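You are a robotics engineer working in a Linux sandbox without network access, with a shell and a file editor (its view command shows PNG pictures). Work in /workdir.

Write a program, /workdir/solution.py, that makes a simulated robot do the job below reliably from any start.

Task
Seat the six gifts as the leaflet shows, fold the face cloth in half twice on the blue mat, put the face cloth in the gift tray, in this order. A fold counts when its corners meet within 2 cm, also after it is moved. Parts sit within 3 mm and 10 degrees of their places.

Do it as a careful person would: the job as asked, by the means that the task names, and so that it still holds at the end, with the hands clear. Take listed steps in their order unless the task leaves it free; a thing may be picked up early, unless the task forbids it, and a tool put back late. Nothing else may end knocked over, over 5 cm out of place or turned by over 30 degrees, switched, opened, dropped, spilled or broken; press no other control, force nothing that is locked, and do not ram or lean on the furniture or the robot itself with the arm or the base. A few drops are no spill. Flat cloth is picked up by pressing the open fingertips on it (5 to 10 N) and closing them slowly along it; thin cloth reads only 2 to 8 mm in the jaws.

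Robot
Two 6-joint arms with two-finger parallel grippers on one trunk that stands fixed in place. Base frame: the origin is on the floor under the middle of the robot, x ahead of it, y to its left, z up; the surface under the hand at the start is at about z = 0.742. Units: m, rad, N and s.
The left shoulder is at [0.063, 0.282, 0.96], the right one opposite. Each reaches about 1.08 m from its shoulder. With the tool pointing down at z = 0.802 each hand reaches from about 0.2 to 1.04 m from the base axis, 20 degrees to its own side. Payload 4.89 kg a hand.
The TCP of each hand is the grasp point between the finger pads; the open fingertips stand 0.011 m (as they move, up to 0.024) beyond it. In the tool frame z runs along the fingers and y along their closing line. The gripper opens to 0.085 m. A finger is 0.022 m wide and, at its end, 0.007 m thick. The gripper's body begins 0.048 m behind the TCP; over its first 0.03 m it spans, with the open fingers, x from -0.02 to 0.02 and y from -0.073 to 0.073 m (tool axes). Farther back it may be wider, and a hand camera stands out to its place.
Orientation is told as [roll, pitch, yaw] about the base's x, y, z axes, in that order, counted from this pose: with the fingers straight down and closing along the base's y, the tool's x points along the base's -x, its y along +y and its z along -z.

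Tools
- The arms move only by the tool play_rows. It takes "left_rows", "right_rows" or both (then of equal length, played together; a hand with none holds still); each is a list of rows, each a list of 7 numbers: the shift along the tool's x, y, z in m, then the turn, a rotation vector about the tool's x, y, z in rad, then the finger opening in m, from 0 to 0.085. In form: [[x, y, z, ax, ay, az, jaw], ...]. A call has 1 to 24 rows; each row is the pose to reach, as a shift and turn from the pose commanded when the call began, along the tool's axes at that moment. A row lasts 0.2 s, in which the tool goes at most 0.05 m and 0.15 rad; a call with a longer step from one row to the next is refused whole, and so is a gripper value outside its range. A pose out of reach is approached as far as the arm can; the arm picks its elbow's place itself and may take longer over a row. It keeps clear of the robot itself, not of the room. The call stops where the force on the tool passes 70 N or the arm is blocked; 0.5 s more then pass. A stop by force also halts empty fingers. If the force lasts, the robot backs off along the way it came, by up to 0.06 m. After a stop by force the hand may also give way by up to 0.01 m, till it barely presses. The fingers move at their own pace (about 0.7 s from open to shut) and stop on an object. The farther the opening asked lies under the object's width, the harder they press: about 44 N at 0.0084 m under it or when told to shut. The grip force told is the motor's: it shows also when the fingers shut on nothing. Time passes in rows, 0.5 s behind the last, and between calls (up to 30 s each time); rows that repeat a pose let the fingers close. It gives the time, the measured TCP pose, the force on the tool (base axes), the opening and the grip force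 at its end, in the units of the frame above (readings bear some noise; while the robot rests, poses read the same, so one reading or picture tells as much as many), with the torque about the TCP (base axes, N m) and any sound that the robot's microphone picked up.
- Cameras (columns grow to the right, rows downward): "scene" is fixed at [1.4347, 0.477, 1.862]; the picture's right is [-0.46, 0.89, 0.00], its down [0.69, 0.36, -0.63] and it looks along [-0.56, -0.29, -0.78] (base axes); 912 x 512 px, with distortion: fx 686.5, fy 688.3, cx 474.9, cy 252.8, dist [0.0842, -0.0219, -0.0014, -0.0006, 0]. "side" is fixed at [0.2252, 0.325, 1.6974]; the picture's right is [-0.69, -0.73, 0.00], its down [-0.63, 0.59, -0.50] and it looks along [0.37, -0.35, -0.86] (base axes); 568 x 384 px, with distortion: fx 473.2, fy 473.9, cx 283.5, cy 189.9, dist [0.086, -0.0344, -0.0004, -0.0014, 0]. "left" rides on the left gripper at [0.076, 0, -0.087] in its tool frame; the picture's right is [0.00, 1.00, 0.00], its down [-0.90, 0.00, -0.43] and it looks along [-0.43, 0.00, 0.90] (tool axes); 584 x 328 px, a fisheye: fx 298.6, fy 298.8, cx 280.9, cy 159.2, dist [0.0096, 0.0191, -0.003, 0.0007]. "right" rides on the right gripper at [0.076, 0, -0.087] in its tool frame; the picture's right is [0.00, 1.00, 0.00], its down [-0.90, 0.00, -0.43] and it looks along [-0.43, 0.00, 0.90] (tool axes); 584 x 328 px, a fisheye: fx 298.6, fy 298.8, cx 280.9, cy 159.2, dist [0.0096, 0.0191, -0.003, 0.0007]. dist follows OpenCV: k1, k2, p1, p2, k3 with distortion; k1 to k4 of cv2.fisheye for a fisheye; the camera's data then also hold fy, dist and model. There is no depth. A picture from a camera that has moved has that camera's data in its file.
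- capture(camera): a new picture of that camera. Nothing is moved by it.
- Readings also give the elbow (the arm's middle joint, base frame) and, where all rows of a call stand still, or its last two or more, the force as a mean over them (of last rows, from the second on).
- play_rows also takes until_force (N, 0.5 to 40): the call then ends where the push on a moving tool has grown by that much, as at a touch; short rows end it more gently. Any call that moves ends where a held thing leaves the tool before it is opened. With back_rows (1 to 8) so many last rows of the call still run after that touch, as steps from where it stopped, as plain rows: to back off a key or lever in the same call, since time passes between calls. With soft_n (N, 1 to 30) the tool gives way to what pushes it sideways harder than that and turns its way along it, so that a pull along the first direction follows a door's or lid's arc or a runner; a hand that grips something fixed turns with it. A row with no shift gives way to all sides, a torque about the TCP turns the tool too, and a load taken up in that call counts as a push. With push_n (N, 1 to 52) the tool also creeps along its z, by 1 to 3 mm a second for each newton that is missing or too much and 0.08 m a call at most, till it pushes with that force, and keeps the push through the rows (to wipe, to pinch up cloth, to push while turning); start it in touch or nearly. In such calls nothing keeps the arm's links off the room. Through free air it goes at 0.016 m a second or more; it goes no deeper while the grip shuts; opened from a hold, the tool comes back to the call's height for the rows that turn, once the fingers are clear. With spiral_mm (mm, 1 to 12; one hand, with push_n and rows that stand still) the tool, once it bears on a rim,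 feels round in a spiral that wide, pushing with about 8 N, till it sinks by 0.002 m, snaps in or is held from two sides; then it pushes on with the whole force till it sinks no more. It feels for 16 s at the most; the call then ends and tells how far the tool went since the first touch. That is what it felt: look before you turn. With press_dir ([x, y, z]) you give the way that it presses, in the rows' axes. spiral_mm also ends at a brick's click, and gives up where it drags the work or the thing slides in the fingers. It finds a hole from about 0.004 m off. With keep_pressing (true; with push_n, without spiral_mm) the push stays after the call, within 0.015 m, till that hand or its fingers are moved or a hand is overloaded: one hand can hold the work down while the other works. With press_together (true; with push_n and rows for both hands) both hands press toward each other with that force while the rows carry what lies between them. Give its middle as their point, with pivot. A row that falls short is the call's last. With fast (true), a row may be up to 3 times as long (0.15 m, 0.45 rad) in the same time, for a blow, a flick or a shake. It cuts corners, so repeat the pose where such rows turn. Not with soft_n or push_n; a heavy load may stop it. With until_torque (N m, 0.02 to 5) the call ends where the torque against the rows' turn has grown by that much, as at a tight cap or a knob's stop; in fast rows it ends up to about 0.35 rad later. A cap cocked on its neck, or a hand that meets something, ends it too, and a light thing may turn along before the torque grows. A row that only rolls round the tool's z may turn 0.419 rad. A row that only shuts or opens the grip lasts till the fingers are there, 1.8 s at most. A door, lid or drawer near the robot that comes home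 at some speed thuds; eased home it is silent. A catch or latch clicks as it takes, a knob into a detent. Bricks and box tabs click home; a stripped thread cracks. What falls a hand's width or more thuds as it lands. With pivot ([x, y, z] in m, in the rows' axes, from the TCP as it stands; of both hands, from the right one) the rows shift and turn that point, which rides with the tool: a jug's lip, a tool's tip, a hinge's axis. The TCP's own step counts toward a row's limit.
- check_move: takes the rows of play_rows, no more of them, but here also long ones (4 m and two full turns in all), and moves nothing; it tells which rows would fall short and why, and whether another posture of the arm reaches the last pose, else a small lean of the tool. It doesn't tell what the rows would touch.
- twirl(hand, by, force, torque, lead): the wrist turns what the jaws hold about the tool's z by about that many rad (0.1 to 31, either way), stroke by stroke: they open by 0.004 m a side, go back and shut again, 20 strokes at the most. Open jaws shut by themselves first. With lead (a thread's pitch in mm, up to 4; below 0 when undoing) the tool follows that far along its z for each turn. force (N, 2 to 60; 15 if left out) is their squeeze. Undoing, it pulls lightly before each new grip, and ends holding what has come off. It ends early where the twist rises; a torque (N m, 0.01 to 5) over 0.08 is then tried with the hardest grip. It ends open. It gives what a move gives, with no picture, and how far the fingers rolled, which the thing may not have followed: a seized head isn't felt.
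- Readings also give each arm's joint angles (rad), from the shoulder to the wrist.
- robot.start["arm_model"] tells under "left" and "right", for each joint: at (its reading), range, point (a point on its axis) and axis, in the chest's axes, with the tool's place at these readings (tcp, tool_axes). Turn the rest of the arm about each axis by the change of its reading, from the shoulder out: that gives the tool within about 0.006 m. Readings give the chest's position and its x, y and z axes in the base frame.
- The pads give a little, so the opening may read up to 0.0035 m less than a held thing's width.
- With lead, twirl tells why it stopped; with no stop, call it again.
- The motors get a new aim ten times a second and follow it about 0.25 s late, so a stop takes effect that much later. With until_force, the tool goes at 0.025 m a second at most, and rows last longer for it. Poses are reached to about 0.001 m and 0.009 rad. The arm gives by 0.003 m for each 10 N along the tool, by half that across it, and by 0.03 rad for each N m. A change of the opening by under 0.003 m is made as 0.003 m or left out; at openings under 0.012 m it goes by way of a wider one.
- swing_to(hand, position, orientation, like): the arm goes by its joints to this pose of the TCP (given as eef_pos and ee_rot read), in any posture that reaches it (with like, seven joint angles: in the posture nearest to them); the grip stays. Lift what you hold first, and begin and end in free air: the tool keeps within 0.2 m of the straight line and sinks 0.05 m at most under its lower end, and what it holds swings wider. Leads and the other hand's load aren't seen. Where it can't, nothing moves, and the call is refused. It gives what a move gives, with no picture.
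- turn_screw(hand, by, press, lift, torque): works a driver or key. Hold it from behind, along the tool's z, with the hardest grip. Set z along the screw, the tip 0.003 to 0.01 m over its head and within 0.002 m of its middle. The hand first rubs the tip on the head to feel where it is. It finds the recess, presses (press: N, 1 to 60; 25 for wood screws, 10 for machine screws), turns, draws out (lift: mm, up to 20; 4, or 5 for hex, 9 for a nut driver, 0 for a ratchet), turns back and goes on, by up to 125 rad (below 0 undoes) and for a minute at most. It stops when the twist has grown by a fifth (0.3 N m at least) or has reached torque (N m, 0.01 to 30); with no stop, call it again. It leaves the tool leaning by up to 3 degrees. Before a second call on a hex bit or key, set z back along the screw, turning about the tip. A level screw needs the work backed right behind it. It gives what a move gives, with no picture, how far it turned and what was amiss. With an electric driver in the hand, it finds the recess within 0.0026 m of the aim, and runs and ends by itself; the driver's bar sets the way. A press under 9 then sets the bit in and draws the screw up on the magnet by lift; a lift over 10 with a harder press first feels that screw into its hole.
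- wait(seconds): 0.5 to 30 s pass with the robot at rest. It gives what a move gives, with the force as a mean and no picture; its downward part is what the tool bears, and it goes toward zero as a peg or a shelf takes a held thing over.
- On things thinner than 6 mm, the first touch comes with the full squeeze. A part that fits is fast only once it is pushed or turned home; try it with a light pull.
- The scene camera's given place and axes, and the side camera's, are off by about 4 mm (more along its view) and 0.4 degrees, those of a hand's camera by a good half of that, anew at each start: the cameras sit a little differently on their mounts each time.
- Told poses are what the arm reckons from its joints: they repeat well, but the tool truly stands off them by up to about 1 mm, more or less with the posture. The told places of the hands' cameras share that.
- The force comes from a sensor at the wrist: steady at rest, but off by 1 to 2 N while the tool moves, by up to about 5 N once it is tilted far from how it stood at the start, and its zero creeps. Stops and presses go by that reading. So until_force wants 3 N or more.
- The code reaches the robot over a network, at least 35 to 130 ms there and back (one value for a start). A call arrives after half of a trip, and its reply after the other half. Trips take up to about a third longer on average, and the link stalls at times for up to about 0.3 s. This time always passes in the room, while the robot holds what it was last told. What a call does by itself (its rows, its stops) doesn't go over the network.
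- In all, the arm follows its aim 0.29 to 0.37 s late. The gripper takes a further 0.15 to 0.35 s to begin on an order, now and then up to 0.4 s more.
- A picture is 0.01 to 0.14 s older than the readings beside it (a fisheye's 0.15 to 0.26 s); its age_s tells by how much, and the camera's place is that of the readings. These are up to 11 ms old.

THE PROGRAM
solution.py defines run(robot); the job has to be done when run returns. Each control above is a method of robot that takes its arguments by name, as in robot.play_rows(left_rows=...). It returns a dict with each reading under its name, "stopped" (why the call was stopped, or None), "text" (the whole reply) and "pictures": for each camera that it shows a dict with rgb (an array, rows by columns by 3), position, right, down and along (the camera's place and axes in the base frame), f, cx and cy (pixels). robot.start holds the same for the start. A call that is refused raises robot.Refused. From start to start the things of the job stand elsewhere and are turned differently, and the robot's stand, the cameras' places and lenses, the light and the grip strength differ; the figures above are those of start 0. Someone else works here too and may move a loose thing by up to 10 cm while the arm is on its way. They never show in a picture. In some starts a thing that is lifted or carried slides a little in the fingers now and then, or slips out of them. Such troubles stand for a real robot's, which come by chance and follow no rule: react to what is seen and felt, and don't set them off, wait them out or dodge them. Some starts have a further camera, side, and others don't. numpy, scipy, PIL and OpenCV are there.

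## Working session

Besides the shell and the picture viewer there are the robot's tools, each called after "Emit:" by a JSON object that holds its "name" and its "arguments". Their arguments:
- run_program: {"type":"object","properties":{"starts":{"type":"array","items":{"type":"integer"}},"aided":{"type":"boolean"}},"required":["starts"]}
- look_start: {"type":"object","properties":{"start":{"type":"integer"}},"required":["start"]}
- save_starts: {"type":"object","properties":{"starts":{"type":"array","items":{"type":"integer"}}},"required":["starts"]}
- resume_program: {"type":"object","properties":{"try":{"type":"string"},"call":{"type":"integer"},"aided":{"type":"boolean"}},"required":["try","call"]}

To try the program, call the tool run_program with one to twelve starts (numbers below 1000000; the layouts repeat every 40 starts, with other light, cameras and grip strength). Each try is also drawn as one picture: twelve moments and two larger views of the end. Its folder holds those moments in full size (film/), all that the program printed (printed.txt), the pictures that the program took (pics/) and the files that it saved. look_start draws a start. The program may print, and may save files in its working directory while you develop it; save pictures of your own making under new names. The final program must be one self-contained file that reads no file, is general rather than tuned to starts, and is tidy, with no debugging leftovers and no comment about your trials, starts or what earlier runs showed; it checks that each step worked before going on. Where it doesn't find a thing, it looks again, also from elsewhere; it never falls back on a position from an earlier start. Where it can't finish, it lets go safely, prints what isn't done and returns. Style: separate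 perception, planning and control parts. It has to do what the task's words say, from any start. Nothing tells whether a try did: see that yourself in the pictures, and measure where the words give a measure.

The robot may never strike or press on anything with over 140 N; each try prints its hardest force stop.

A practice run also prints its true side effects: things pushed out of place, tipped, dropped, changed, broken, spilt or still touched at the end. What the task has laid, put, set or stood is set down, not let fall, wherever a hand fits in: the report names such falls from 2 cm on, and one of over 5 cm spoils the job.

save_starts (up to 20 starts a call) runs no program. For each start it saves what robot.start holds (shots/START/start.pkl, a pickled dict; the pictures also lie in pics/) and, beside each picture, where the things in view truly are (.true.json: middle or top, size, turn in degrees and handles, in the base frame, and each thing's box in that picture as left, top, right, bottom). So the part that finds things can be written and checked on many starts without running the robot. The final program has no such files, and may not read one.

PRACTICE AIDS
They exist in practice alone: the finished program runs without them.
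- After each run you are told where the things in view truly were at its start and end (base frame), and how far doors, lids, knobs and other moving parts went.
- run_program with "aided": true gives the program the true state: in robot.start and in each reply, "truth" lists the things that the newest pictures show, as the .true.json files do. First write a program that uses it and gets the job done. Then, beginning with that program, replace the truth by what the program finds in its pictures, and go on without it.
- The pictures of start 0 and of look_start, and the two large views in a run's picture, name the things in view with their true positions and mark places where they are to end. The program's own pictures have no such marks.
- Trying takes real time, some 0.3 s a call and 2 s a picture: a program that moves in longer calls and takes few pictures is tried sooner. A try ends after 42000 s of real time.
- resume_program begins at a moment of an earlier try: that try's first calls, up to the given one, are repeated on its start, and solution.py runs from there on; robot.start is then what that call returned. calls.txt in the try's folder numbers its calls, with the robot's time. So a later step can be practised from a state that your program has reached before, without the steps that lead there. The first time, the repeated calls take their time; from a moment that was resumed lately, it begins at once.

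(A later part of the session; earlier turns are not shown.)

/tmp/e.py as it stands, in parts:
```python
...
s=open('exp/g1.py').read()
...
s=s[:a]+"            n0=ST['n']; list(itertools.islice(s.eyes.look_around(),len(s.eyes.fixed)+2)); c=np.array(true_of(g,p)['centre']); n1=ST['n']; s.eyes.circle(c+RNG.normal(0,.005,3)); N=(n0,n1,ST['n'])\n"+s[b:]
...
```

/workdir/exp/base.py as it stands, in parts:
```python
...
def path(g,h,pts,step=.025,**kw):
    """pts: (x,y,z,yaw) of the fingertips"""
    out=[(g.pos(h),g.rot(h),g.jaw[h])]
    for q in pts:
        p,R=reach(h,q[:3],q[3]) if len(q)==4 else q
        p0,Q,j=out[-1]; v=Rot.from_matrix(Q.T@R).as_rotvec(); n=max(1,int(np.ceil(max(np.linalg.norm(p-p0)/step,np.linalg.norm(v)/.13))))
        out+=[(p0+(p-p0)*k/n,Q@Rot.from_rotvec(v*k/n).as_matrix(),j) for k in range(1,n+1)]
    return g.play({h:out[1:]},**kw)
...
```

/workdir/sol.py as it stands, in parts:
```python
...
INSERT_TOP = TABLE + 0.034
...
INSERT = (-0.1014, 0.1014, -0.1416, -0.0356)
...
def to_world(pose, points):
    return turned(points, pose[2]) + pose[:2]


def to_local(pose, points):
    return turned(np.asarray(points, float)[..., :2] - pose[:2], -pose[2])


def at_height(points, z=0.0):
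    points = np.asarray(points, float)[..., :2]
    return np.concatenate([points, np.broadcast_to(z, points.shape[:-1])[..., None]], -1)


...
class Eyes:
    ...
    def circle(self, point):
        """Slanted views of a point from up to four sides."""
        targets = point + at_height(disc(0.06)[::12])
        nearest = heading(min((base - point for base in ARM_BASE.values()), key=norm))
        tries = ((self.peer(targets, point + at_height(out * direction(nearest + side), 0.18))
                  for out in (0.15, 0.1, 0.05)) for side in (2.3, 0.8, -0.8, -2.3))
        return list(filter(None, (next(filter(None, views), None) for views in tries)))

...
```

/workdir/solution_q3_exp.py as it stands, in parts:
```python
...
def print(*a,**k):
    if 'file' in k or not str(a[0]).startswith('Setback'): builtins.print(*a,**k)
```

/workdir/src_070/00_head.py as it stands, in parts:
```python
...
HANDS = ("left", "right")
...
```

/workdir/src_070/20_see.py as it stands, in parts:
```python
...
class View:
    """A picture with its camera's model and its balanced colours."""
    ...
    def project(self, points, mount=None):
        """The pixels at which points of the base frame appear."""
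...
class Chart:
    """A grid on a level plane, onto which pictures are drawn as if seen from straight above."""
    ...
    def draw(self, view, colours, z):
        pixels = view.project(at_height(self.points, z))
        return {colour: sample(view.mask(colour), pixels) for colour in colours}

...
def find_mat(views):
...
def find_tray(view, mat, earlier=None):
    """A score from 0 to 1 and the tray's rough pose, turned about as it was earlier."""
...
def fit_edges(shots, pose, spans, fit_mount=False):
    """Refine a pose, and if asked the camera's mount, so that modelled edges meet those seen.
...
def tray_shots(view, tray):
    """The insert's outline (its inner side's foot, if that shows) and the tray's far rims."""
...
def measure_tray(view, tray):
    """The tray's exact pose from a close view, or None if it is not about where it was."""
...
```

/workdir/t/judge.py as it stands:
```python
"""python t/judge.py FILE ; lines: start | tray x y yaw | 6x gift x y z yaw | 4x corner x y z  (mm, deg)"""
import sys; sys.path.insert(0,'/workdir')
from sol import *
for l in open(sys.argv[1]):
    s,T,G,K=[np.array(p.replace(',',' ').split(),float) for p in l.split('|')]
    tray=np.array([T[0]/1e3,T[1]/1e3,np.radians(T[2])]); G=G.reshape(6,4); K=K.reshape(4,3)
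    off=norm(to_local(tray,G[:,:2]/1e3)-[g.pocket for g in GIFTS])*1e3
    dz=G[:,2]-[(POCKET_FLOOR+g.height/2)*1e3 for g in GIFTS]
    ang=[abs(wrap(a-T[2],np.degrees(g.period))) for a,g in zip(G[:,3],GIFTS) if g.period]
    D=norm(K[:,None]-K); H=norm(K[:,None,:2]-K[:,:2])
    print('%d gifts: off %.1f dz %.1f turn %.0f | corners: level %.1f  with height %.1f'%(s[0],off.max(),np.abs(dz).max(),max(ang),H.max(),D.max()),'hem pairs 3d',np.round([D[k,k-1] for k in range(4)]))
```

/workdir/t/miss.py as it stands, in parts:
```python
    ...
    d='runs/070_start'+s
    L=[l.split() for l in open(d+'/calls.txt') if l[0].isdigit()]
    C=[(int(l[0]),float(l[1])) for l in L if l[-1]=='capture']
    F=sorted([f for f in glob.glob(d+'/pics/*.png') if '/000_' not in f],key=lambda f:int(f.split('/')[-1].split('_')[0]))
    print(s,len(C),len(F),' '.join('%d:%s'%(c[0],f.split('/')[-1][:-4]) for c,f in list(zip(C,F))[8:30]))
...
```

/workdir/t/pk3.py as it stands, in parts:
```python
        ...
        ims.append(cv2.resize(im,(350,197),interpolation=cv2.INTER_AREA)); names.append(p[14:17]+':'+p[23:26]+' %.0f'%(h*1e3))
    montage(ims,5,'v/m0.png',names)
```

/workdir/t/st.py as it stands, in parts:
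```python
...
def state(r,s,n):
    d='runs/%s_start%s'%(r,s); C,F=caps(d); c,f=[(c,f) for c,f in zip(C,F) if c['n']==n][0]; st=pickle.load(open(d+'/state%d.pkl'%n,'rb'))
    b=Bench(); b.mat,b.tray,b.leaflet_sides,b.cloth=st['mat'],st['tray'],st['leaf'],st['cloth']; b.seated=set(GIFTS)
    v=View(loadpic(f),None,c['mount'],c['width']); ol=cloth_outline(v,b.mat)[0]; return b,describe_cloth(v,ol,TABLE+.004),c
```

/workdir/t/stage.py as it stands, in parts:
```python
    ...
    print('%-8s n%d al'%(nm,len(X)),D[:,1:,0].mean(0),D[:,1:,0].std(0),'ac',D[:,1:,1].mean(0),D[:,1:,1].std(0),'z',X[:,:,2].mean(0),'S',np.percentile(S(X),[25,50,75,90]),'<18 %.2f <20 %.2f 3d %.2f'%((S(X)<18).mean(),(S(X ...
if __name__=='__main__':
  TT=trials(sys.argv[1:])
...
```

```bash
cd /workdir && cat > t/r071.txt <<'E'
711|532 -9 -172|588 88 784 0,534 80 778 -172,492 48 780 0,485 99 780 0,447 43 778 8,440 92 778 9|585 7 761,581 -2 749,586 -6 774,593 5 764
715|408 59 180|477 147 784 0,423 146 778 -180,376 122 780 0,377 173 780 0,331 122 778 1,331 172 778 0|453 74 757,454 59 769,456 58 750,457 68 754
717|411 -107 -173|470 -12 784 0,415 -18 778 -173,373 -48 780 0,367 2 780 0,327 -54 778 7,321 -4 778 -173|469 -208 749,475 -202 767,477 -217 759,477 -215 752
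718|472 58 162|566 119 784 0,514 136 778 162,462 128 780 0,478 176 780 0,419 141 778 161,434 189 778 -18|485 -59 749,490 -68 753,496 -66 760,495 -54 768
722|447 -188 165|537 -121 784 0,484 -108 778 165,433 -119 780 0,446 -70 780 0,389 -106 778 -16,402 -58 778 164|462 -305 749,466 -302 767,476 -309 760,474 -310 755
724|477 57 174|556 137 784 0,502 143 778 174,453 123 780 0,458 174 780 0,407 128 778 174,412 178 778 -6|412 -52 753,412 -40 749,414 -38 772,411 -52 759
725|515 179 -134|499 290 784 0,462 250 778 -134,448 199 780 0,411 235 780 0,416 167 778 46,380 202 778 46|555 221 754,559 223 760,556 216 770,552 210 749
733|819 24 -78|719 74 784 0,731 21 778 -78,764 -19 780 0,714 -30 780 0,773 -64 778 -78,724 -75 778 102|920 105 761,921 93 770,925 95 749,916 102 751
736|753 -268 -98|675 -187 784 0,667 -241 778 -98,686 -291 780 0,635 -283 780 0,680 -335 778 82,630 -329 778 -98|753 -323 749,755 -333 752,747 -333 759,749 -319 767
742|533 162 -176|596 254 784 0,543 250 778 -176,498 223 780 0,495 274 780 0,453 220 778 4,450 269 778 4|604 56 759,603 61 752,590 59 749,590 57 769
745|544 -135 -10|460 -211 784 0,514 -219 778 -9,565 -203 780 0,556 -253 780 0,610 -210 778 -9,601 -260 778 171|598 -138 749,599 -149 753,592 -153 757,597 -138 771
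752|551 -164 -154|575 -54 784 0,527 -79 778 -154,495 -121 780 0,473 -74 780 0,454 -140 778 26,432 -95 778 -154|606 -140 758,608 -149 752,598 -154 749,595 -145 768
E
python t/judge.py t/r071.txt | cut -c1-90; sed -n 232,400p src/60_control.py
```

```text
711 gifts: off 1.5 dz 0.5 turn 1 | corners: level 13.9  with height 25.8 hem pairs 3d [ 9.
715 gifts: off 1.6 dz 0.5 turn 1 | corners: level 16.3  with height 19.2 hem pairs 3d [ 8.
717 gifts: off 1.7 dz 0.5 turn 0 | corners: level 15.1  with height 19.9 hem pairs 3d [11.
718 gifts: off 1.6 dz 0.5 turn 1 | corners: level 14.9  with height 22.0 hem pairs 3d [22.
722 gifts: off 1.7 dz 0.5 turn 1 | corners: level 14.6  with height 18.7 hem pairs 3d [14.
724 gifts: off 1.1 dz 0.5 turn 0 | corners: level 14.3  with height 23.7 hem pairs 3d [ 6.
725 gifts: off 1.6 dz 0.5 turn 0 | corners: level 14.8  with height 22.2 hem pairs 3d [12.
733 gifts: off 1.8 dz 0.5 turn 0 | corners: level 12.0  with height 21.6 hem pairs 3d [11.
736 gifts: off 0.8 dz 0.5 turn 0 | corners: level 15.2  with height 21.4 hem pairs 3d [19.
742 gifts: off 2.0 dz 0.5 turn 0 | corners: level 14.3  with height 21.8 hem pairs 3d [17.
745 gifts: off 1.4 dz 0.5 turn 1 | corners: level 16.2  with height 22.0 hem pairs 3d [22.
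752 gifts: off 1.6 dz 0.5 turn 0 | corners: level 16.1  with height 21.2 hem pairs 3d [16.
            yield self.view(camera)
        for spot in ((0, 0), (-0.22, 0), (0.22, 0), (-0.1, 0.15), (-0.1, -0.15)):
            view = self.look_at(at_height(to_world(self.bench.mat, spot), TABLE), 0.42)
            if view:
                yield view

    def peer(self, targets, place):
        """A view of some points with a hand's camera at a place, or None."""
        plan = plan_peer(self.bench, targets, place, self.arms.poses())
        with suppress(Setback):
            if plan:
                self.arms.travel(*plan)
                return self.view(plan[0])
        return None

    def circle(self, point):
        """Slanted views of a point from up to four sides."""
        targets = point + at_height(disc(0.06)[::12])
        nearest = heading(min((base - point for base in ARM_BASE.values()), key=norm))
        tries = ((self.peer(targets, point + at_height(out * direction(nearest + side), 0.18))
                  for out in (0.15, 0.1, 0.05)) for side in (2.3, 0.8, -0.8, -2.3))
        return list(filter(None, (next(filter(None, views), None) for views in tries)))

    def survey(self):
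        """Find the mat, the leaflet, the tray, the cloth and the gifts."""
        bench = self.bench
        views = [self.view(*item) for item in self.robot.start["pictures"].items()]
        bench.mat = find_mat(views) if views else None
        if bench.mat is None:
            for hand in HANDS:
                self.arms.rise(hand, rest_pose(hand).position[2])
                views.append(self.view(hand))
                self.arms.rest(hand)
            views += [self.view(camera) for camera in self.fixed]
            bench.mat = find_mat(views)
        if bench.mat is None:
            raise Unfinished("the blue mat was not found")
        for hand in HANDS:
            self.arms.rise(hand, TABLE + LEAFLET_HEIGHT + 0.04)
        overview = self.look_at(at_height(bench.mat, TABLE), 0.46)
        views += [overview] if overview else []
        bench.leaflet_sides = (leaflet_side(views, bench.mat),)
        bench.cloth = max((cloth_cover(view, bench.mat) for view in views), key=len)
        self.find_tray(views)
        self.find_gifts(views)

    def find_tray(self, views=(), may_move=True):
        mat, earlier = self.bench.mat, self.bench.tray if self.mounts else None
        found = [find_tray(view, mat, earlier) for view in views]
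        further = (find_tray(view, mat, earlier) for view in (self.look_around() if may_move else ()))
        for score, pose in itertools.chain(sorted(found, key=lambda f: -f[0]), further):
            if score > 0.4:
                self.bench.tray = pose
                return
        raise Setback("the gift tray was not found")

    def track_tray(self, view):
        """Update the tray from a close view; tells whether it could be measured exactly."""
        bench = self.bench
        pose = measure_tray(view, bench.tray)
        if pose is None:
            score, rough = find_tray(view, bench.mat, bench.tray if self.mounts else None)
            pose = measure_tray(view, rough) if score > 0.25 else None
        if pose is not None:
            bench.tray = pose
        return pose is not None

    def view_insert(self, hands, turn, distance):
        """A view of the insert from one side, in which the tray has been measured."""
        target = at_height(to_world(self.bench.tray, box(*INSERT).mean(0)), INSERT_TOP)
        yaws = heading(target - ARM_BASE[hands[0]]) + turn + np.array([-0.3, 0.0, 0.3])
        view = self.look_at(target, distance, hands, yaws)
        if view and not self.track_tray(view):
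            self.find_tray()
            raise Setback("the tray is not where it was")
        return view

    def views_of_insert(self, hand, sides):
        views = []
        for turn, distance in sides:
            before = self.bench.tray
            view = self.view_insert([hand], turn, distance)
            if views and norm(before[:2] - self.bench.tray[:2]) > (0.004 if hand in self.mounts else 0.016):
                raise Setback("the tray has moved")
            views += [view] if view else []
        return views

    def calibrate(self, hand):
        """Find how a hand's camera sits on its mount, from views of the insert from all sides."""
        if hand in self.mounts:
            return
        views = self.views_of_insert(hand, ((0.0, 0.3), (-1.7, 0.2), (1.7, 0.2)))
        self.mounts[hand] = np.zeros(6)
        if len(views) > 1:
            shots = [shot for view in views for shot in tray_shots(view, self.bench.tray)]
            self.bench.tray, self.mounts[hand], _ = fit_edges(
                shots, self.bench.tray, (0.014, 0.006, 0.002), fit_mount=True)

    def check_gifts(self):
        """Look at the insert from two sides and keep as seated only the gifts that show so."""
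        hand = min(self.mounts or HANDS, key=lambda h: norm(ARM_BASE[h][:2] - self.bench.tray[:2]))
        views = self.views_of_insert(hand, ((-1.2, 0.2), (1.2, 0.2)))
        views += self.views_of_insert(hand, ((0.0, 0.2),)) if len(views) < 2 else []
        self.bench.seated = {gift for gift in GIFTS if sits_in(views, gift, self.bench.pocket(gift))}
        for gift in self.bench.seated:
            self.bench.loose.pop(gift, None)

    def find_gifts(self, views):
        """Note where the gifts stand, as far as these views or further ones show them."""
        chart, tray = Chart(self.bench.mat, MAT + (0.16, 0.04), 0.002), self.bench.tray
        views, further = list(views), self.look_around()
        for gift in GIFTS:
            found = [spot_gift(view, gift, chart, tray) for view in views]
            while max(score for score, _ in found) < (0.55 if gift.period else 0.72):
                views += itertools.islice(further, 1)
                if len(views) == len(found):
                    break
                found.append(spot_gift(views[-1], gift, chart, tray))
            score, spot = max(found, key=lambda f: f[0])
            if score > 0.3:
                self.bench.loose[gift] = spot

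    def likely_places(self, gift):
        """Where a gift may lie, by views of the whole mat; the likeliest place first."""
        views, chart = list(self.look_around()), Chart(self.bench.mat, MAT + (0.3, 0.2), 0.002)
        ground = self.bench.ground(chart, gift)
        untried = self.bench.leaflet_sides[0] * to_local(chart.pose, chart.points)[..., 1] < MAT[1] / 2
        for _ in range(4):
            _, lie = find_lie(views, gift, chart, ground, untried)
            yield lie.centre
            untried *= norm(chart.points - lie.centre[:2]) > 0.04

    def find_lie(self, gift, places=()):
        """How a gift lies, seen from all sides; it is looked for at the places and then all over."""
        doubtful = [(0.45, None)]
        for place in itertools.chain(places, self.likely_places(gift)):
            score, lie = self.lie_near(gift, place)
            if score > 0.4 and norm((lie.centre - place)[:2]) > 0.025:
                score, lie = self.lie_near(gift, lie.centre)
            if score > 0.52:
                return lie
            doubtful.append((score, lie))
        _, lie = max(doubtful, key=lambda f: f[0])
        if lie is None:
            raise Setback(f"the {gift.name} was not found")
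        return lie

    def lie_near(self, gift, place):
        views, chart = self.circle(place), Chart((*place[:2], 0.0), (0.18, 0.18), 0.001)
        if len(views) < 2:
            return 0.0, None
        score, lie = find_lie(views, gift, chart, self.bench.ground(chart, gift), norm(chart.points - place[:2]) < 0.06)
        partly_hidden = box_distance(self.bench.tray, TRAY, lie.centre) < -0.015
        return score + 0.11 * partly_hidden, lie

    def find_cloth(self, z=TABLE + 0.004, distance=0.48):
        """The cloth, its outline taken to be at a height, from a hand's view that shows all of it."""
        bench = self.bench
        guesses = [bench.cloth.mean(0)] if len(bench.cloth) else []
        guesses += [to_world(bench.mat, (x, 0)) for x in (0.0, 0.2, -0.2)]
        cloth = None
        for count in range(5):
            target = at_height(guesses[0], z)
            hands = sorted(HANDS, key=lambda h: (h not in self.mounts, norm(ARM_BASE[h] - target)))
            for hand in hands[::-1] if count == 3 else hands:
                self.arms.clear_view(hand, target)
                view = self.look_at(target, distance + 0.03 * min(count, 2), [hand], raised=0.14)
                if view:
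                    break
```

View /workdir/runs/071_start733/film.png

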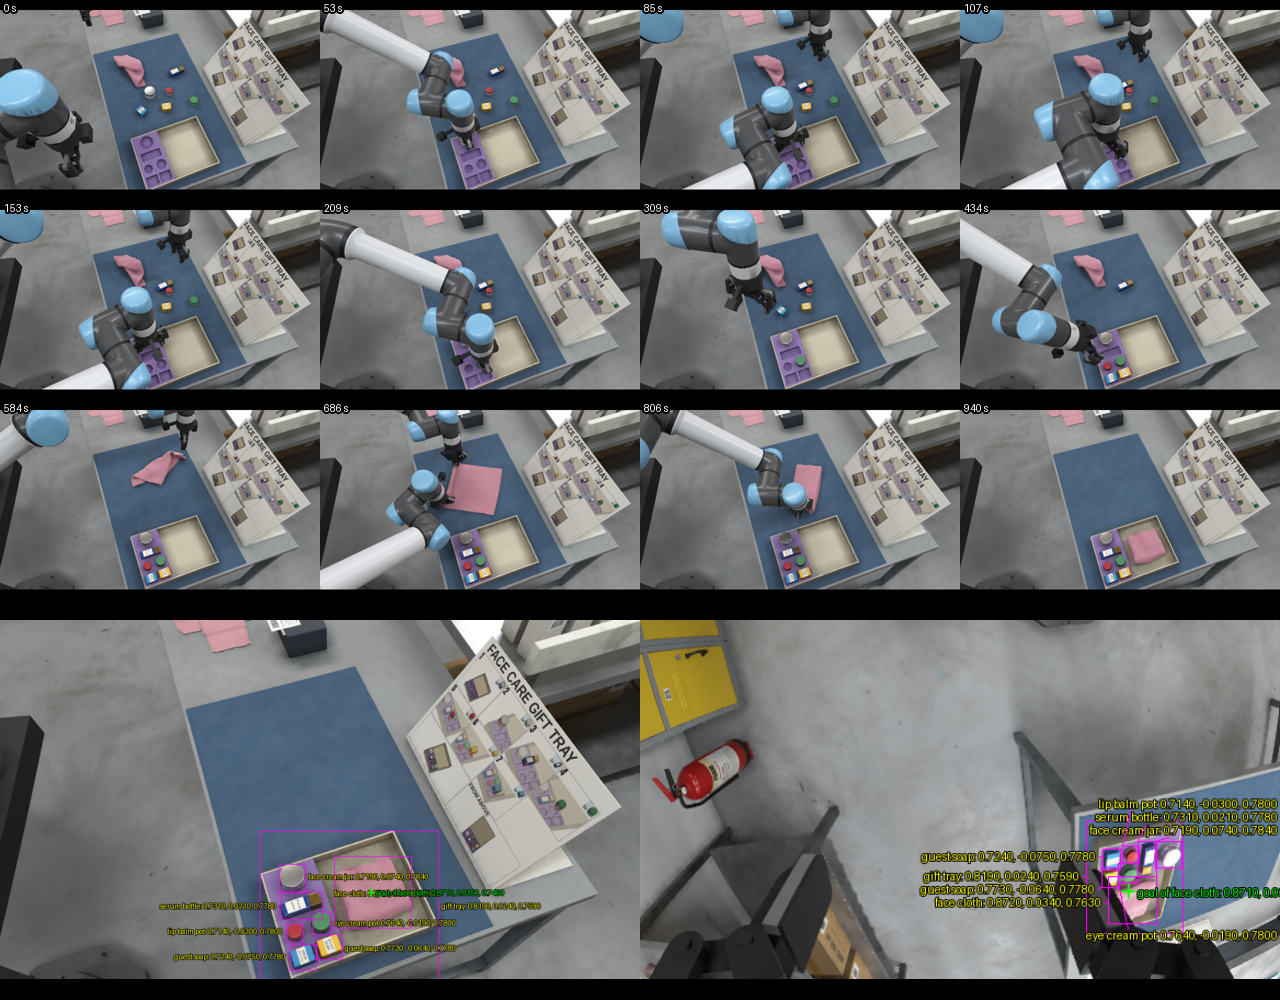

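```bash
cd /workdir && cat > t/up.py <<'E'
"""python t/up.py W run_start [t0 t1 [every]] : pictures of an unaided run by time"""
import sys,glob,cv2,numpy as np
def pics(d):
    L=[l.split() for l in open(d+'/calls.txt') if l[0].isdigit()]
    C=[(int(l[0]),float(l[1])) for l in L if l[3]=='capture']
    F=sorted([f for f in glob.glob(d+'/pics/*.png') if '/000_' not in f],key=lambda f:int(f.split('/')[-1].split('_')[0]))
    assert len(C)==len(F); return list(zip(C,F))
if __name__=='__main__':
    W=int(sys.argv[1]); d='runs/%s_start%s'%tuple(sys.argv[2].split('_')); t0,t1=map(float,sys.argv[3:5]); ev=int((sys.argv[5:] or [1])[0]); ims=[]
    for c,f in [p for p in pics(d) if t0<=p[0][1]<=t1][::ev]:
        im=cv2.resize(cv2.imread(f),(W,W*328//584),interpolation=cv2.INTER_AREA); cv2.putText(im,'c%d t%.0f %s'%(*c,f.split('/')[-1][:-4]),(4,14),0,.45,(0,255,255),1); ims.append(im)
    n=1760//W; ims+=[ims[0]*0]*(-len(ims)%n); cv2.imwrite('v/m0.png',np.vstack([np.hstack(ims[i:i+n]) for i in range(0,len(ims),n)]))
E
python t/up.py 440 071_733 80 112; sed -n 1,150p src/20_see.py
```

```text
# ======================================================================================
# Perception
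# ======================================================================================

# Chroma is (log red/green, log blue/green). Pictures are balanced so that the mat has this one.
MAT_CHROMA = np.array([-0.23, 0.19])

# Each colour: hue and its tolerance in degrees, least and most saturation, least and most
# log brightness over the mat's.
COLOURS = {
    "mat": (140, 25, 0.16, 0.45, -0.9, 0.4),
    "purple": (62, 22, 0.22, 0.9, -1.0, 1.0),
    "cream": (290, 45, 0.07, 0.35, -0.1, 2.0),
    "pink": (12, 24, 0.17, 0.75, -1.0, 2.0),
    "white": (0, 180, -1.0, 0.18, -0.1, 2.0),
    "silver": (0, 180, -1.0, 0.18, -0.3, 2.0),
    "green": (218, 28, 0.2, 3.0, -0.8, 2.0),
    "red": (4, 22, 0.5, 3.0, -1.0, 2.0),
    "yellow": (285, 25, 0.3, 3.0, -1.0, 2.0),
    "azure": (155, 18, 0.46, 3.0, -0.8, 2.0),
    "navy": (113, 25, 0.14, 3.0, -1.8, 0.6),
    "mint": (228, 28, 0.09, 0.36, -0.5, 2.0),
    "deep green": (222, 28, 0.36, 3.0, -1.5, 2.0),
    "metal": (0, 180, -1.0, 3.0, -3.0, 0.35),
}

# Mixes of red, green and blue that are higher on a colour than on what may lie around it.
CONTRASTS = {
    "purple": (0, -1, 1), "silver": (0, 1, -1), "white": (0.25, 0, 0.25), "green": (-0.5, 1, -0.5),
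    "red": (0.5, -0.5, 0), "yellow": (0.25, 0.25, -0.5), "azure": (-0.7, 0.2, 0.5),
    "cream": (0.6, 0, -0.25),
}


class View:
    """A picture with its camera's model and its balanced colours."""

    def __init__(self, picture, balance=None, mount=None, opening=None):
        self.picture = picture
        self.origin = np.array(picture["position"], float)
        self.axes = np.array([picture[k] for k in ("right", "down", "along")], float)
        self.mount = np.zeros(6) if mount is None else mount
        self.rgb = np.asarray(picture["rgb"], np.float32)
        logs = np.log(cv2.GaussianBlur(self.rgb, (0, 0), 0.7) + 4)
        tone = np.dstack([logs[..., 0] - logs[..., 1], logs[..., 2] - logs[..., 1], logs.mean(-1)])
        self.balance = self._balance(tone, balance)
        self.tone = (tone - self.balance).astype(np.float32)
        self.clear = np.ones(tone.shape[:2], np.float32)
        self.bare_mat = np.zeros(tone.shape[:2], np.uint8)
        if opening is not None:
            self._hide_fingers(opening)
        self._masks = {}

    @staticmethod
    def _cast(pixels):
        """The balance with which most of a picture is grey and, if it shows, much of it is the mat."""
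        bins = np.arange(-1, 1, 0.02)
        grey, mat = (ndimage.gaussian_filter(np.histogram2d(*(pixels[:, :2] - chroma).T, bins)[0], 2)
                     for chroma in (0, MAT_CHROMA))
        cell = np.unravel_index(np.argmax(grey * (mat + 0.002 * mat.max())), grey.shape)
        return np.array([*bins[list(cell)] + 0.01, 4.65])

    def _balance(self, tone, earlier):
        pixels = tone[::3, ::3].reshape(-1, 3)
        guess = self._cast(pixels) if earlier is None else earlier
        centre = guess[:2] + MAT_CHROMA
        for radius in (0.13, 0.1, 0.08):
            near = pixels[norm(pixels[:, :2] - centre[:2]) < radius]
            if len(near) < 0.02 * len(pixels):
                return guess
            centre = np.median(near, 0)
        return centre - [*MAT_CHROMA, 0.0]

    def _hide_fingers(self, opening):
        tool = self.axes.T @ CAMERA_AXES
        half, tip = opening / 2, finger_reach(opening)
        pad = [(x, y, z) for x in (-0.0125, 0.013) for y, z in (
            (half - 0.001, tip + 0.002), (half + 0.01, tip + 0.002), (half + 0.016, -0.02),
            (half - 0.001, -0.02))]
        link = [(x, y, z) for x in (-0.014, 0.016) for y, z in (
            (half, tip - 0.04), (half + 0.022, tip - 0.04), (0.072, -0.06), (0.012, -0.06))]
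        for part, side in itertools.product((pad, link), (1, -1)):
            corners = self.origin + (np.array(part) * [1, side, 1] - CAMERA_PLACE) @ tool.T
            hull = cv2.convexHull(self.project(corners).astype(np.int32))
            cv2.fillConvexPoly(self.clear, hull, 0.0)

    def project(self, points, mount=None):
        """The pixels at which points of the base frame appear."""
        mount = self.mount if mount is None else mount
        seen = (np.asarray(points, float) - self.origin) @ self.axes.T - mount[:3]
        x, y, z = np.moveaxis(seen + np.cross(seen, mount[3:]), -1, 0)
        lens = self.picture
        k = list(lens.get("dist", ())) + [0.0] * 5
        if lens.get("model") == "fisheye":
            off_axis = np.maximum(np.hypot(x, y), 1e-9)
            angle = np.minimum(np.arctan2(off_axis, z), 1.6)
            t = angle ** 2
            scale = angle * (1 + t * (k[0] + t * (k[1] + t * (k[2] + t * k[3])))) / off_axis
            u, v = x * scale, y * scale
        else:
            a, b = np.clip(np.stack([x, y]) / np.maximum(z, 1e-3), -3, 3)
            t = np.minimum(a * a + b * b, 2.0)
            scale = 1 + t * (k[0] + t * (k[1] + t * k[4]))
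            u = a * scale + 2 * k[2] * a * b + k[3] * (t + 2 * a * a)
            v = b * scale + 2 * k[3] * a * b + k[2] * (t + 2 * b * b)
        return np.stack([lens["f"] * u + lens["cx"], lens.get("fy", lens["f"]) * v + lens["cy"]], -1)

    def mask(self, colour):
        """Where the picture has this colour; "seen" is all that the fingers leave clear."""
        if colour == "seen":
            return self.clear
        if colour not in self._masks:
            hue, spread, pale, vivid, dark, bright = COLOURS[colour]
            u, v, level = np.moveaxis(self.tone, -1, 0)
            strength = np.hypot(u, v)
            match = ((np.abs(wrap(np.arctan2(v, u) - np.radians(hue))) <= np.radians(spread))
                     & (strength > pale) & (strength < vivid) & (level > dark) & (level < bright))
            self._masks[colour] = self.clear * (match | self._bleached() if colour == "pink" else match)
        return self._masks[colour]

    def _bleached(self):
        """Where glare has paled the cloth: it still has a tinge, or it lies where only the mat could be."""
        (u, v, level), (red, green, _) = np.moveaxis(self.tone, -1, 0), np.moveaxis(self.rgb, -1, 0)
        pale, glaring = (level > 0.2) & (u > np.maximum(ndimage.maximum_filter(u, 7) - 0.17, -0.08)), red > 243
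        tinged = pale & (u > 0.1) & (v > 0.02) & (v < 0.8 * u) | glaring & (u > 0.02) & (v > 0.04)
        return tinged & (green < 247) | (pale | glaring) & (self.bare_mat > 0)

    def mark_bare_mat(self, mat, tray):
        """Note the part of the picture in which nothing but the mat and the cloth can show."""
        edge = at_height(to_world(mat, along_outline(centred_box(MAT - 0.05), 0.02)[0]), TABLE)
        walls = to_world(tray, along_outline(centred_box(TRAY + 0.03), 0.01)[0])
        hidden = self.project(np.vstack([at_height(walls, z) for z in (TABLE, TABLE + 0.06)]))
        cv2.fillPoly(self.bare_mat, [np.int32(self.project(edge))], 1)
        cv2.fillConvexPoly(self.bare_mat, cv2.convexHull(np.int32(hidden)), 0)

    def shade(self):
        return np.log(self.rgb @ np.float32([0.25, 0.6, 0.15]) + 4)

    def contrast(self, colour):
        red, blue, level = self.balance
        gains = np.exp((red + blue) / 3 - level - np.array([red, 0.0, blue]))
        return self.rgb @ np.float32(gains * CONTRASTS[colour])


def sample(image, pixels):
    pixels = pixels.astype(np.float32)
    return cv2.remap(image, pixels[..., 0], pixels[..., 1], cv2.INTER_LINEAR)


class Chart:
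```

View /workdir/v/m0.png

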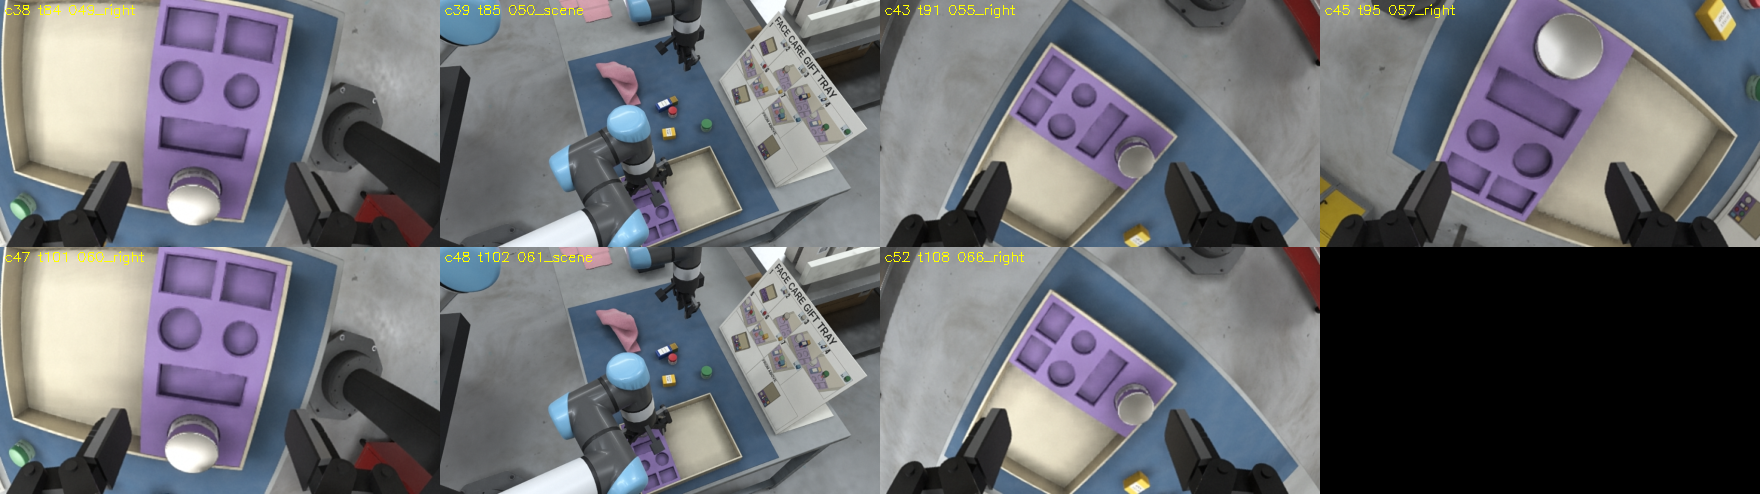

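```bash
cd /workdir && awk '/^def edge_offsets|^def fit_edges|^def tray_shots|^def measure_tray|^def find_edges/{p=1} /^def spot_gift|^def gift_/{p=0} p' src/20_see.py | head -100; grep -n "def load\|def pic" -A8 t/caps.py t/*.py | head -24; grep -n "def plan_look" -A26 src/40_plan.py; grep -n "def seat_all" -A32 src/60_control.py
```

```text
def fit_edges(shots, pose, spans, fit_mount=False):
    """Refine a pose, and if asked the camera's mount, so that modelled edges meet those seen.

    shots are pairs of a view and an edge. Gives the pose, the mount, and for each shot how many
    points agree with the fit and how many are in view.
    """
    guess = np.concatenate([pose, shots[0][0].mount])
    doubt = np.array([0.02, 0.02, 0.3] + [0.0015] * 3 + [0.002] * 3)[:9 if fit_mount else 3]
    change = np.zeros(len(doubt))

    def state(change):
        return guess + np.pad(change * doubt, (0, 9 - len(doubt)))

    def misses(change):
        q = state(change)
        return [((view.project(at_height(to_world(q, edge.points), edge.z), q[3:]) - found)
                 * across).sum(1)[shown]
                for (view, edge), (found, across, _, shown) in zip(shots, traces)]

    def costs(change):
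        miss, scale = np.concatenate(misses(change)), span / 0.0025
        return np.concatenate([np.sign(miss) * scale * np.log1p((miss / scale) ** 2) ** 0.5, change])

    for span in spans:
        for view, _ in shots:
            view.mount = state(change)[3:]
        traces = [trace_edge(view, edge, state(change), span) for view, edge in shots]
        change = least_squares(costs, change, max_nfev=30).x
    counts = [((np.abs(miss) < 1.3).sum(), trace[2].sum())
              for miss, trace in zip(misses(change), traces)]
    return state(change)[:3], state(change)[3:], np.array(counts)


def tray_shots(view, tray):
    """The insert's outline (its inner side's foot, if that shows) and the tray's far rims."""
    camera, shots = to_local(tray, view.origin), []
    for outline, colour, top in ((box(*INSERT), "purple", INSERT_TOP),
                                 (centred_box(TRAY), "cream", TRAY_RIM)):
        points, normals = along_outline(outline, 0.004, 0.004)
        facing = ((camera - points) * normals).sum(1) > 0
        for outward in ((0, -1), (1, 0), (0, 1), (-1, 0)):
            side = (normals @ outward > 0.5) & ~(facing & (colour == "cream"))
            z = TRAY_FLOOR if outward == (0, 1) and facing[side].any() else top
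            shots.append((view, Edge(points[side], normals[side], z, colour)))
    return [(view, edge) for view, edge in shots if len(edge.points)]


def measure_tray(view, tray):
    """The tray's exact pose from a close view, or None if it is not about where it was."""
    shots = tray_shots(view, tray)
    pose, _, counts = fit_edges(shots, tray, (0.008, 0.004, 0.002))
    ends = np.array([abs(edge.normals[0, 0]) > 0.5 for _, edge in shots])
    chart = Chart(pose, (0.4, 0.5), 0.003)
    purple = chart.draw(view, ["purple"], INSERT_TOP)["purple"]
    x, y = np.moveaxis(to_local(pose, chart.points), -1, 0)
    stray = (np.abs(x) > INSERT[1] + 0.006) | (y < INSERT[2] - 0.006) | (y > INSERT[3] + 0.025)
    agrees = all(agreeing >= max(10, 0.35 * in_view)
                 for agreeing, in_view in (counts[ends].sum(0), counts[~ends].sum(0)))
    return pose if agrees and purple[stray].sum() < 0.1 * purple.sum() else None


t/up.py:3:def pics(d):
t/up.py-4-    L=[l.split() for l in open(d+'/calls.txt') if l[0].isdigit()]
t/up.py-5-    C=[(int(l[0]),float(l[1])) for l in L if l[3]=='capture']
t/up.py-6-    F=sorted([f for f in glob.glob(d+'/pics/*.png') if '/000_' not in f],key=lambda f:int(f.split('/')[-1].split('_')[0]))
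t/up.py-7-    assert len(C)==len(F); return list(zip(C,F))
t/up.py-8-if __name__=='__main__':
t/up.py-9-    W=int(sys.argv[1]); d='runs/%s_start%s'%tuple(sys.argv[2].split('_')); t0,t1=map(float,sys.argv[3:5]); ev=int((sys.argv[5:] or [1])[0]); ims=[]
t/up.py-10-    for c,f in [p for p in pics(d) if t0<=p[0][1]<=t1][::ev]:
t/up.py-11-        im=cv2.resize(cv2.imread(f),(W,W*328//584),interpolation=cv2.INTER_AREA); cv2.putText(im,'c%d t%.0f %s'%(*c,f.split('/')[-1][:-4]),(4,14),0,.45,(0,255,255),1); ims.append(im)
260:def plan_look(bench, hands, target, distance, yaws, raised, now):
261-    """A hand and its pose to look at a point from as straight above as its reach allows."""
262-    def rate(choice):
263-        hand, pose, pitch = choice
264-        if bench.margin(hand, pose) < 0.005:
265-            return -np.inf
266-        travel = norm(pose.position - now[hand].position) + 0.05 * turn_between(pose, now[hand])
267-        return pitch - 0.5 * travel
268-
269-    choices = [(hand, camera_on(target, distance, yaw, pitch, raised), pitch) for hand in hands
270-               for yaw in yaws for pitch in (0.15, 0.0, -0.15, -0.3, -0.5)]
271-    choice = best_choice(choices, rate)
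272-    return choice and choice[:2]
273-
274-
275-def plan_peer(bench, targets, place, now):
276-    """A hand and its pose that has its camera at a place and shows the targets clear of the fingers."""
277-    def rate(choice):
278-        hand, pose = choice
279-        x, y, _ = CAMERA_AXES @ pose.axes.T @ unit(targets - place).T
280-        off_centre = max(np.abs(x).max() / 0.65, np.abs(y + 0.17).max() / 0.27)
281-        if (off_centre > 1 or tips(pose)[2] < TABLE + 0.05 or bench.margin(hand, pose) < 0.003
282-                or bench.tray_room(posture(hand, pose)) < 0.008):
283-            return -np.inf
284-        return -norm(pose.position - now[hand].position) - 0.1 * turn_between(pose, now[hand]) - 0.3 * off_centre
285-
286-    tools = [tool_axes(yaw, pitch) for yaw in np.arange(24) * np.pi / 12 for pitch in np.arange(-0.6, 0.7, 0.15)]
461:    def seat_all(self):
462-        for _ in range(3):
463-            for gift in self.unseated():
464-                with suppress(Unfinished):
465-                    persist(self.arms, partial(self.seat, gift), 8, f"the {gift.name} is not seated")
466-            if self.all_seated():
467-                return
468-        raise Unfinished("not every gift could be seated")
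469-
470-    def unseated(self):
471-        return [gift for gift in GIFTS if gift not in self.bench.seated]
472-
473-    def all_seated(self):
474-        persist(self.arms, self.eyes.check_gifts, 3, "the gifts could not be checked")
475-        return not self.unseated()
476-
477-    def seat(self, gift):
478-        if gift not in self.bench.loose:
479-            self.recover(gift)
480-        if gift in self.bench.seated:
481-            return
482-        for _ in range(3):
483-            plan, stage = self.approach(gift)
484-            origin = self.bench.loose[gift]
485-            hang = self.pick_up(gift, plan)
486-            if stage is None:
487-                self.insert(gift, plan, hang, origin)
488-                return
489-            self.put_aside(gift, plan, hang, stage)
490-        raise Setback(f"the {gift.name} cannot be brought to its pocket")
491-
492-    def recover(self, gift):
493-        """Find a gift that has gone astray and, unless it is seated, stand it where a hand can take it."""
```

```bash
cd /workdir && cmp solution.py solution_070.py; cat > t/tr733.py <<'E'
import sys,json; sys.path[:0]=['/workdir','/workdir/t']
from sol import *; from up import pics
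np.set_printoptions(precision=4,suppress=True,linewidth=200)
def load(f): return dict(json.load(open(f[:-4]+'.json')),rgb=cv2.imread(f)[...,::-1].copy())
if __name__=='__main__':
  true=np.array([.82,.018,np.radians(-77.3)]); bal=None; ims=[]
  for c,f in pics('runs/071_start733'):
    if 'right' not in f or c[1]>104: continue
    v=View(load(f),bal,None,.085); bal=v.balance
    shots=tray_shots(v,true); pose,_,counts=fit_edges(shots,true,(.008,.004,.002))
    chart=Chart(pose,(.4,.5),.003); purple=chart.draw(v,['purple'],INSERT_TOP)['purple']; x,y=np.moveaxis(to_local(pose,chart.points),-1,0)
    stray=(np.abs(x)>INSERT[1]+.006)|(y<INSERT[2]-.006)|(y>INSERT[3]+.025)
    print(c,(pose-true)*[1e3,1e3,57.3],counts.tolist(),'stray %.2f'%(purple[stray].sum()/purple.sum()),measure_tray(v,true) is not None)
    im=cv2.imread(f)
    for _,e in shots:
        for p in v.project(at_height(to_world(pose,e.points),e.z)): cv2.circle(im,tuple(np.int32(p.round())),1,(0,0,255),-1)
    ims.append(im)
  cv2.imwrite('v/m0.png',np.hstack(ims[-3:]))
E
python t/tr733.py; grep -n "def trace_edge" -A22 src/20_see.py
```

```text
(34, 75.1) [ 5.3454 -0.4808  0.1916] [[49, 49], [0, 24], [49, 49], [17, 24], [0, 53], [0, 50], [70, 70]] stray 0.00 True
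(36, 78.4) [-1.6791 -1.7663  0.0967] [[36, 36], [0, 18], [0, 49], [17, 17], [36, 36], [0, 46], [0, 23], [60, 60]] stray 0.01 True
(38, 84.2) [ 0.7049 -0.4578  0.0967] [[49, 49], [14, 14], [0, 49], [0, 24], [50, 50], [10, 10], [0, 50], [1, 54]] stray 0.01 False
(43, 90.8) [6.4516 0.4637 1.707 ] [[39, 49], [24, 24], [37, 49], [0, 24], [30, 44], [0, 24], [27, 66]] stray 0.00 True
(45, 95.0) [-2.0315 -1.7648  0.0796] [[36, 36], [0, 17], [0, 49], [17, 17], [36, 36], [0, 45], [0, 23], [60, 60]] stray 0.01 True
(47, 101.2) [ 0.7202 -0.4941  0.1366] [[49, 49], [15, 15], [0, 49], [0, 24], [50, 50], [11, 11], [0, 50], [1, 54]] stray 0.01 False
279:def trace_edge(view, edge, pose, span):
280-    """Look for a modelled edge along its normals.
281-
282-    Gives the pixels found, the normals in the picture, which points are in view and which of
283-    those show an edge.
284-    """
285-    steps = np.linspace(-span, span, 2 * int(span / 0.00025) + 1)
286-    lines = edge.points[:, None] + edge.normals[:, None] * steps[:, None]
287-    pixels = view.project(at_height(to_world(pose, lines), edge.z))
288-    fall = -ndimage.gaussian_filter1d(sample(view.contrast(edge.colour), pixels), 2.5, order=1)
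289-    peak = np.clip(fall.argmax(1), 1, len(steps) - 2)
290-    rows = np.arange(len(peak))
291-    before, top, after = (fall[rows, peak + k] for k in (-1, 0, 1))
292-    across = (pixels[rows, peak + 1] - pixels[rows, peak - 1]) / 2
293-    fraction = np.clip((after - before) / np.maximum(2 * (2 * top - before - after), 1e-9), -1, 1)
294-    in_view = sample(view.clear, pixels).min(1) > 0.99
295-    found = pixels[rows, peak] + fraction[:, None] * across
296-    return found, unit(across), in_view, in_view & (top > 0.012)
297-
298-
299-def fit_edges(shots, pose, spans, fit_mount=False):
300-    """Refine a pose, and if asked the camera's mount, so that modelled edges meet those seen.
301-
```

View /workdir/v/m0.png

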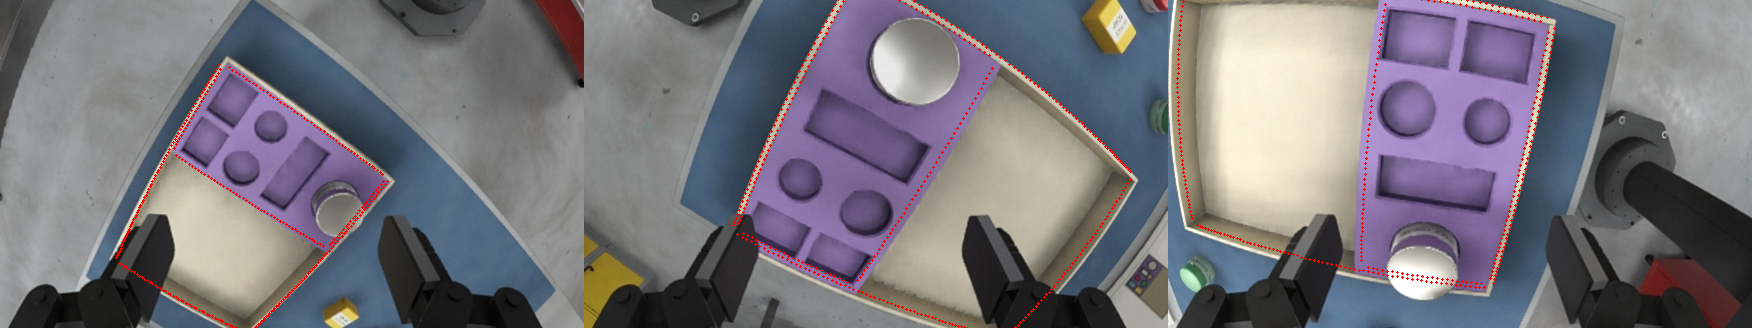

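```bash
cd /workdir && cat > t/mounts.py <<'E'
"""collect each hand's three calibration views from the unaided runs; fit the mount from several depth guesses"""
import sys,glob,pickle; sys.path[:0]=['/workdir','/workdir/t']
from tr733 import *
from multiprocessing import Pool
def aim(f):
    j=json.load(open(f[:-4]+'.json')); o,a=np.array(j['position']),np.array(j['along']); return o
def one(d):
    out=[]; P=pics(d); v0=[View(load(f)) for f in glob.glob(d+'/pics/000_*.png')]
    mat=find_mat(v0)
    for h in HANDS:
        Q=[f for c,f in P if h in f.split('/')[-1]]; Z=np.array([aim(f)[2]-INSERT_TOP for f in Q])
        I=[i for i in range(len(Q)-2) if .235<Z[i]<.305 and .15<Z[i+1]<.205 and .15<Z[i+2]<.205]
        if not I: continue
        i=I[0]; bal=View(load(d+'/pics/000_%s.png'%h)).balance
        for f in Q[:i]: bal=View(load(f),bal).balance
        V=[View(load(f),bal,None,.085) for f in Q[i:i+3]]; sc,rough=find_tray(V[0],mat,None)
        best=None
        for dz in (0,.006,-.006):
            for v in V: v.mount=np.array([0,0,dz,0,0,0.])
            pose=rough
            for _ in range(2): pose,m,c=fit_edges([s for v in V for s in tray_shots(v,pose)],pose,(.014,.006,.002),True); V[0].mount=m
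            r=c[:,0].sum()/c[:,1].sum()
            if best is None or r>best[0]+.01: best=(r,pose,m)
        out.append(dict(d=d,h=h,files=Q[i:i+3],bal=bal,mat=mat,rough=rough,agree=best[0],pose=best[1],mount=best[2]))
    return out
if __name__=='__main__':
    D=sorted(glob.glob('runs/06[78]_*')+glob.glob('runs/07[01]_*'))
    with Pool(4) as p: R=sum(p.map(one,D),[])
    pickle.dump(R,open('t/mounts.pkl','wb')); M=np.array([r['mount'] for r in R])*1e3
    print(len(R),'mean',M.mean(0).round(1),'sd',M.std(0).round(1),'max',np.abs(M).max(0).round(1),'agree',np.percentile([r['agree'] for r in R],[0,5,50]).round(2))
    for r in sorted(R,key=lambda r:-abs(r['mount'][2]))[:8]+sorted(R,key=lambda r:r['agree'])[:4]: print(r['d'][-3:],r['h'],(r['mount']*1e3).round(1),round(r['agree'],2))
E
nproc; OMP_NUM_THREADS=1 timeout 560 python t/mounts.py
```

```text
2
96 mean [ 0.4  0.3  0.6 -1.1  1.  -1.5] sd [1.5 1.6 2.9 3.1 2.4 1.9] max [3.5 4.5 7.5 9.6 6.8 8.1] agree [0.93 0.95 1.  ]
733 right [ 1.5 -2.6  7.5  6.3  5.6 -4.3] 0.97
742 right [-1.   1.7  6.9 -2.8  6.8 -5.3] 1.0
752 left [ 3.  -1.3 -6.9  4.6  0.2 -3.1] 0.95
636 right [-1.5 -1.5  6.8 -7.2  3.7  2.2] 1.0
622 right [ 1.9  1.1  6.2 -9.6  2.7 -2.2] 1.0
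634 right [ 0.5 -1.1  6.   0.5  2.6 -2.6] 0.96
709 right [-0.4 -0.8  5.8  0.1  2.4 -0.2] 1.0
697 right [ 2.7 -1.1  5.3  0.3 -0.5 -1.7] 0.95
618 left [ 0.8 -0.7 -1.9  4.1  1.7 -1.2] 0.93
736 left [-0.1  1.   0.   2.   0.6 -3.7] 0.94
722 left [-0.9 -1.4 -1.1  3.3 -5.2 -1.2] 0.94
752 left [ 3.  -1.3 -6.9  4.6  0.2 -3.1] 0.95
```

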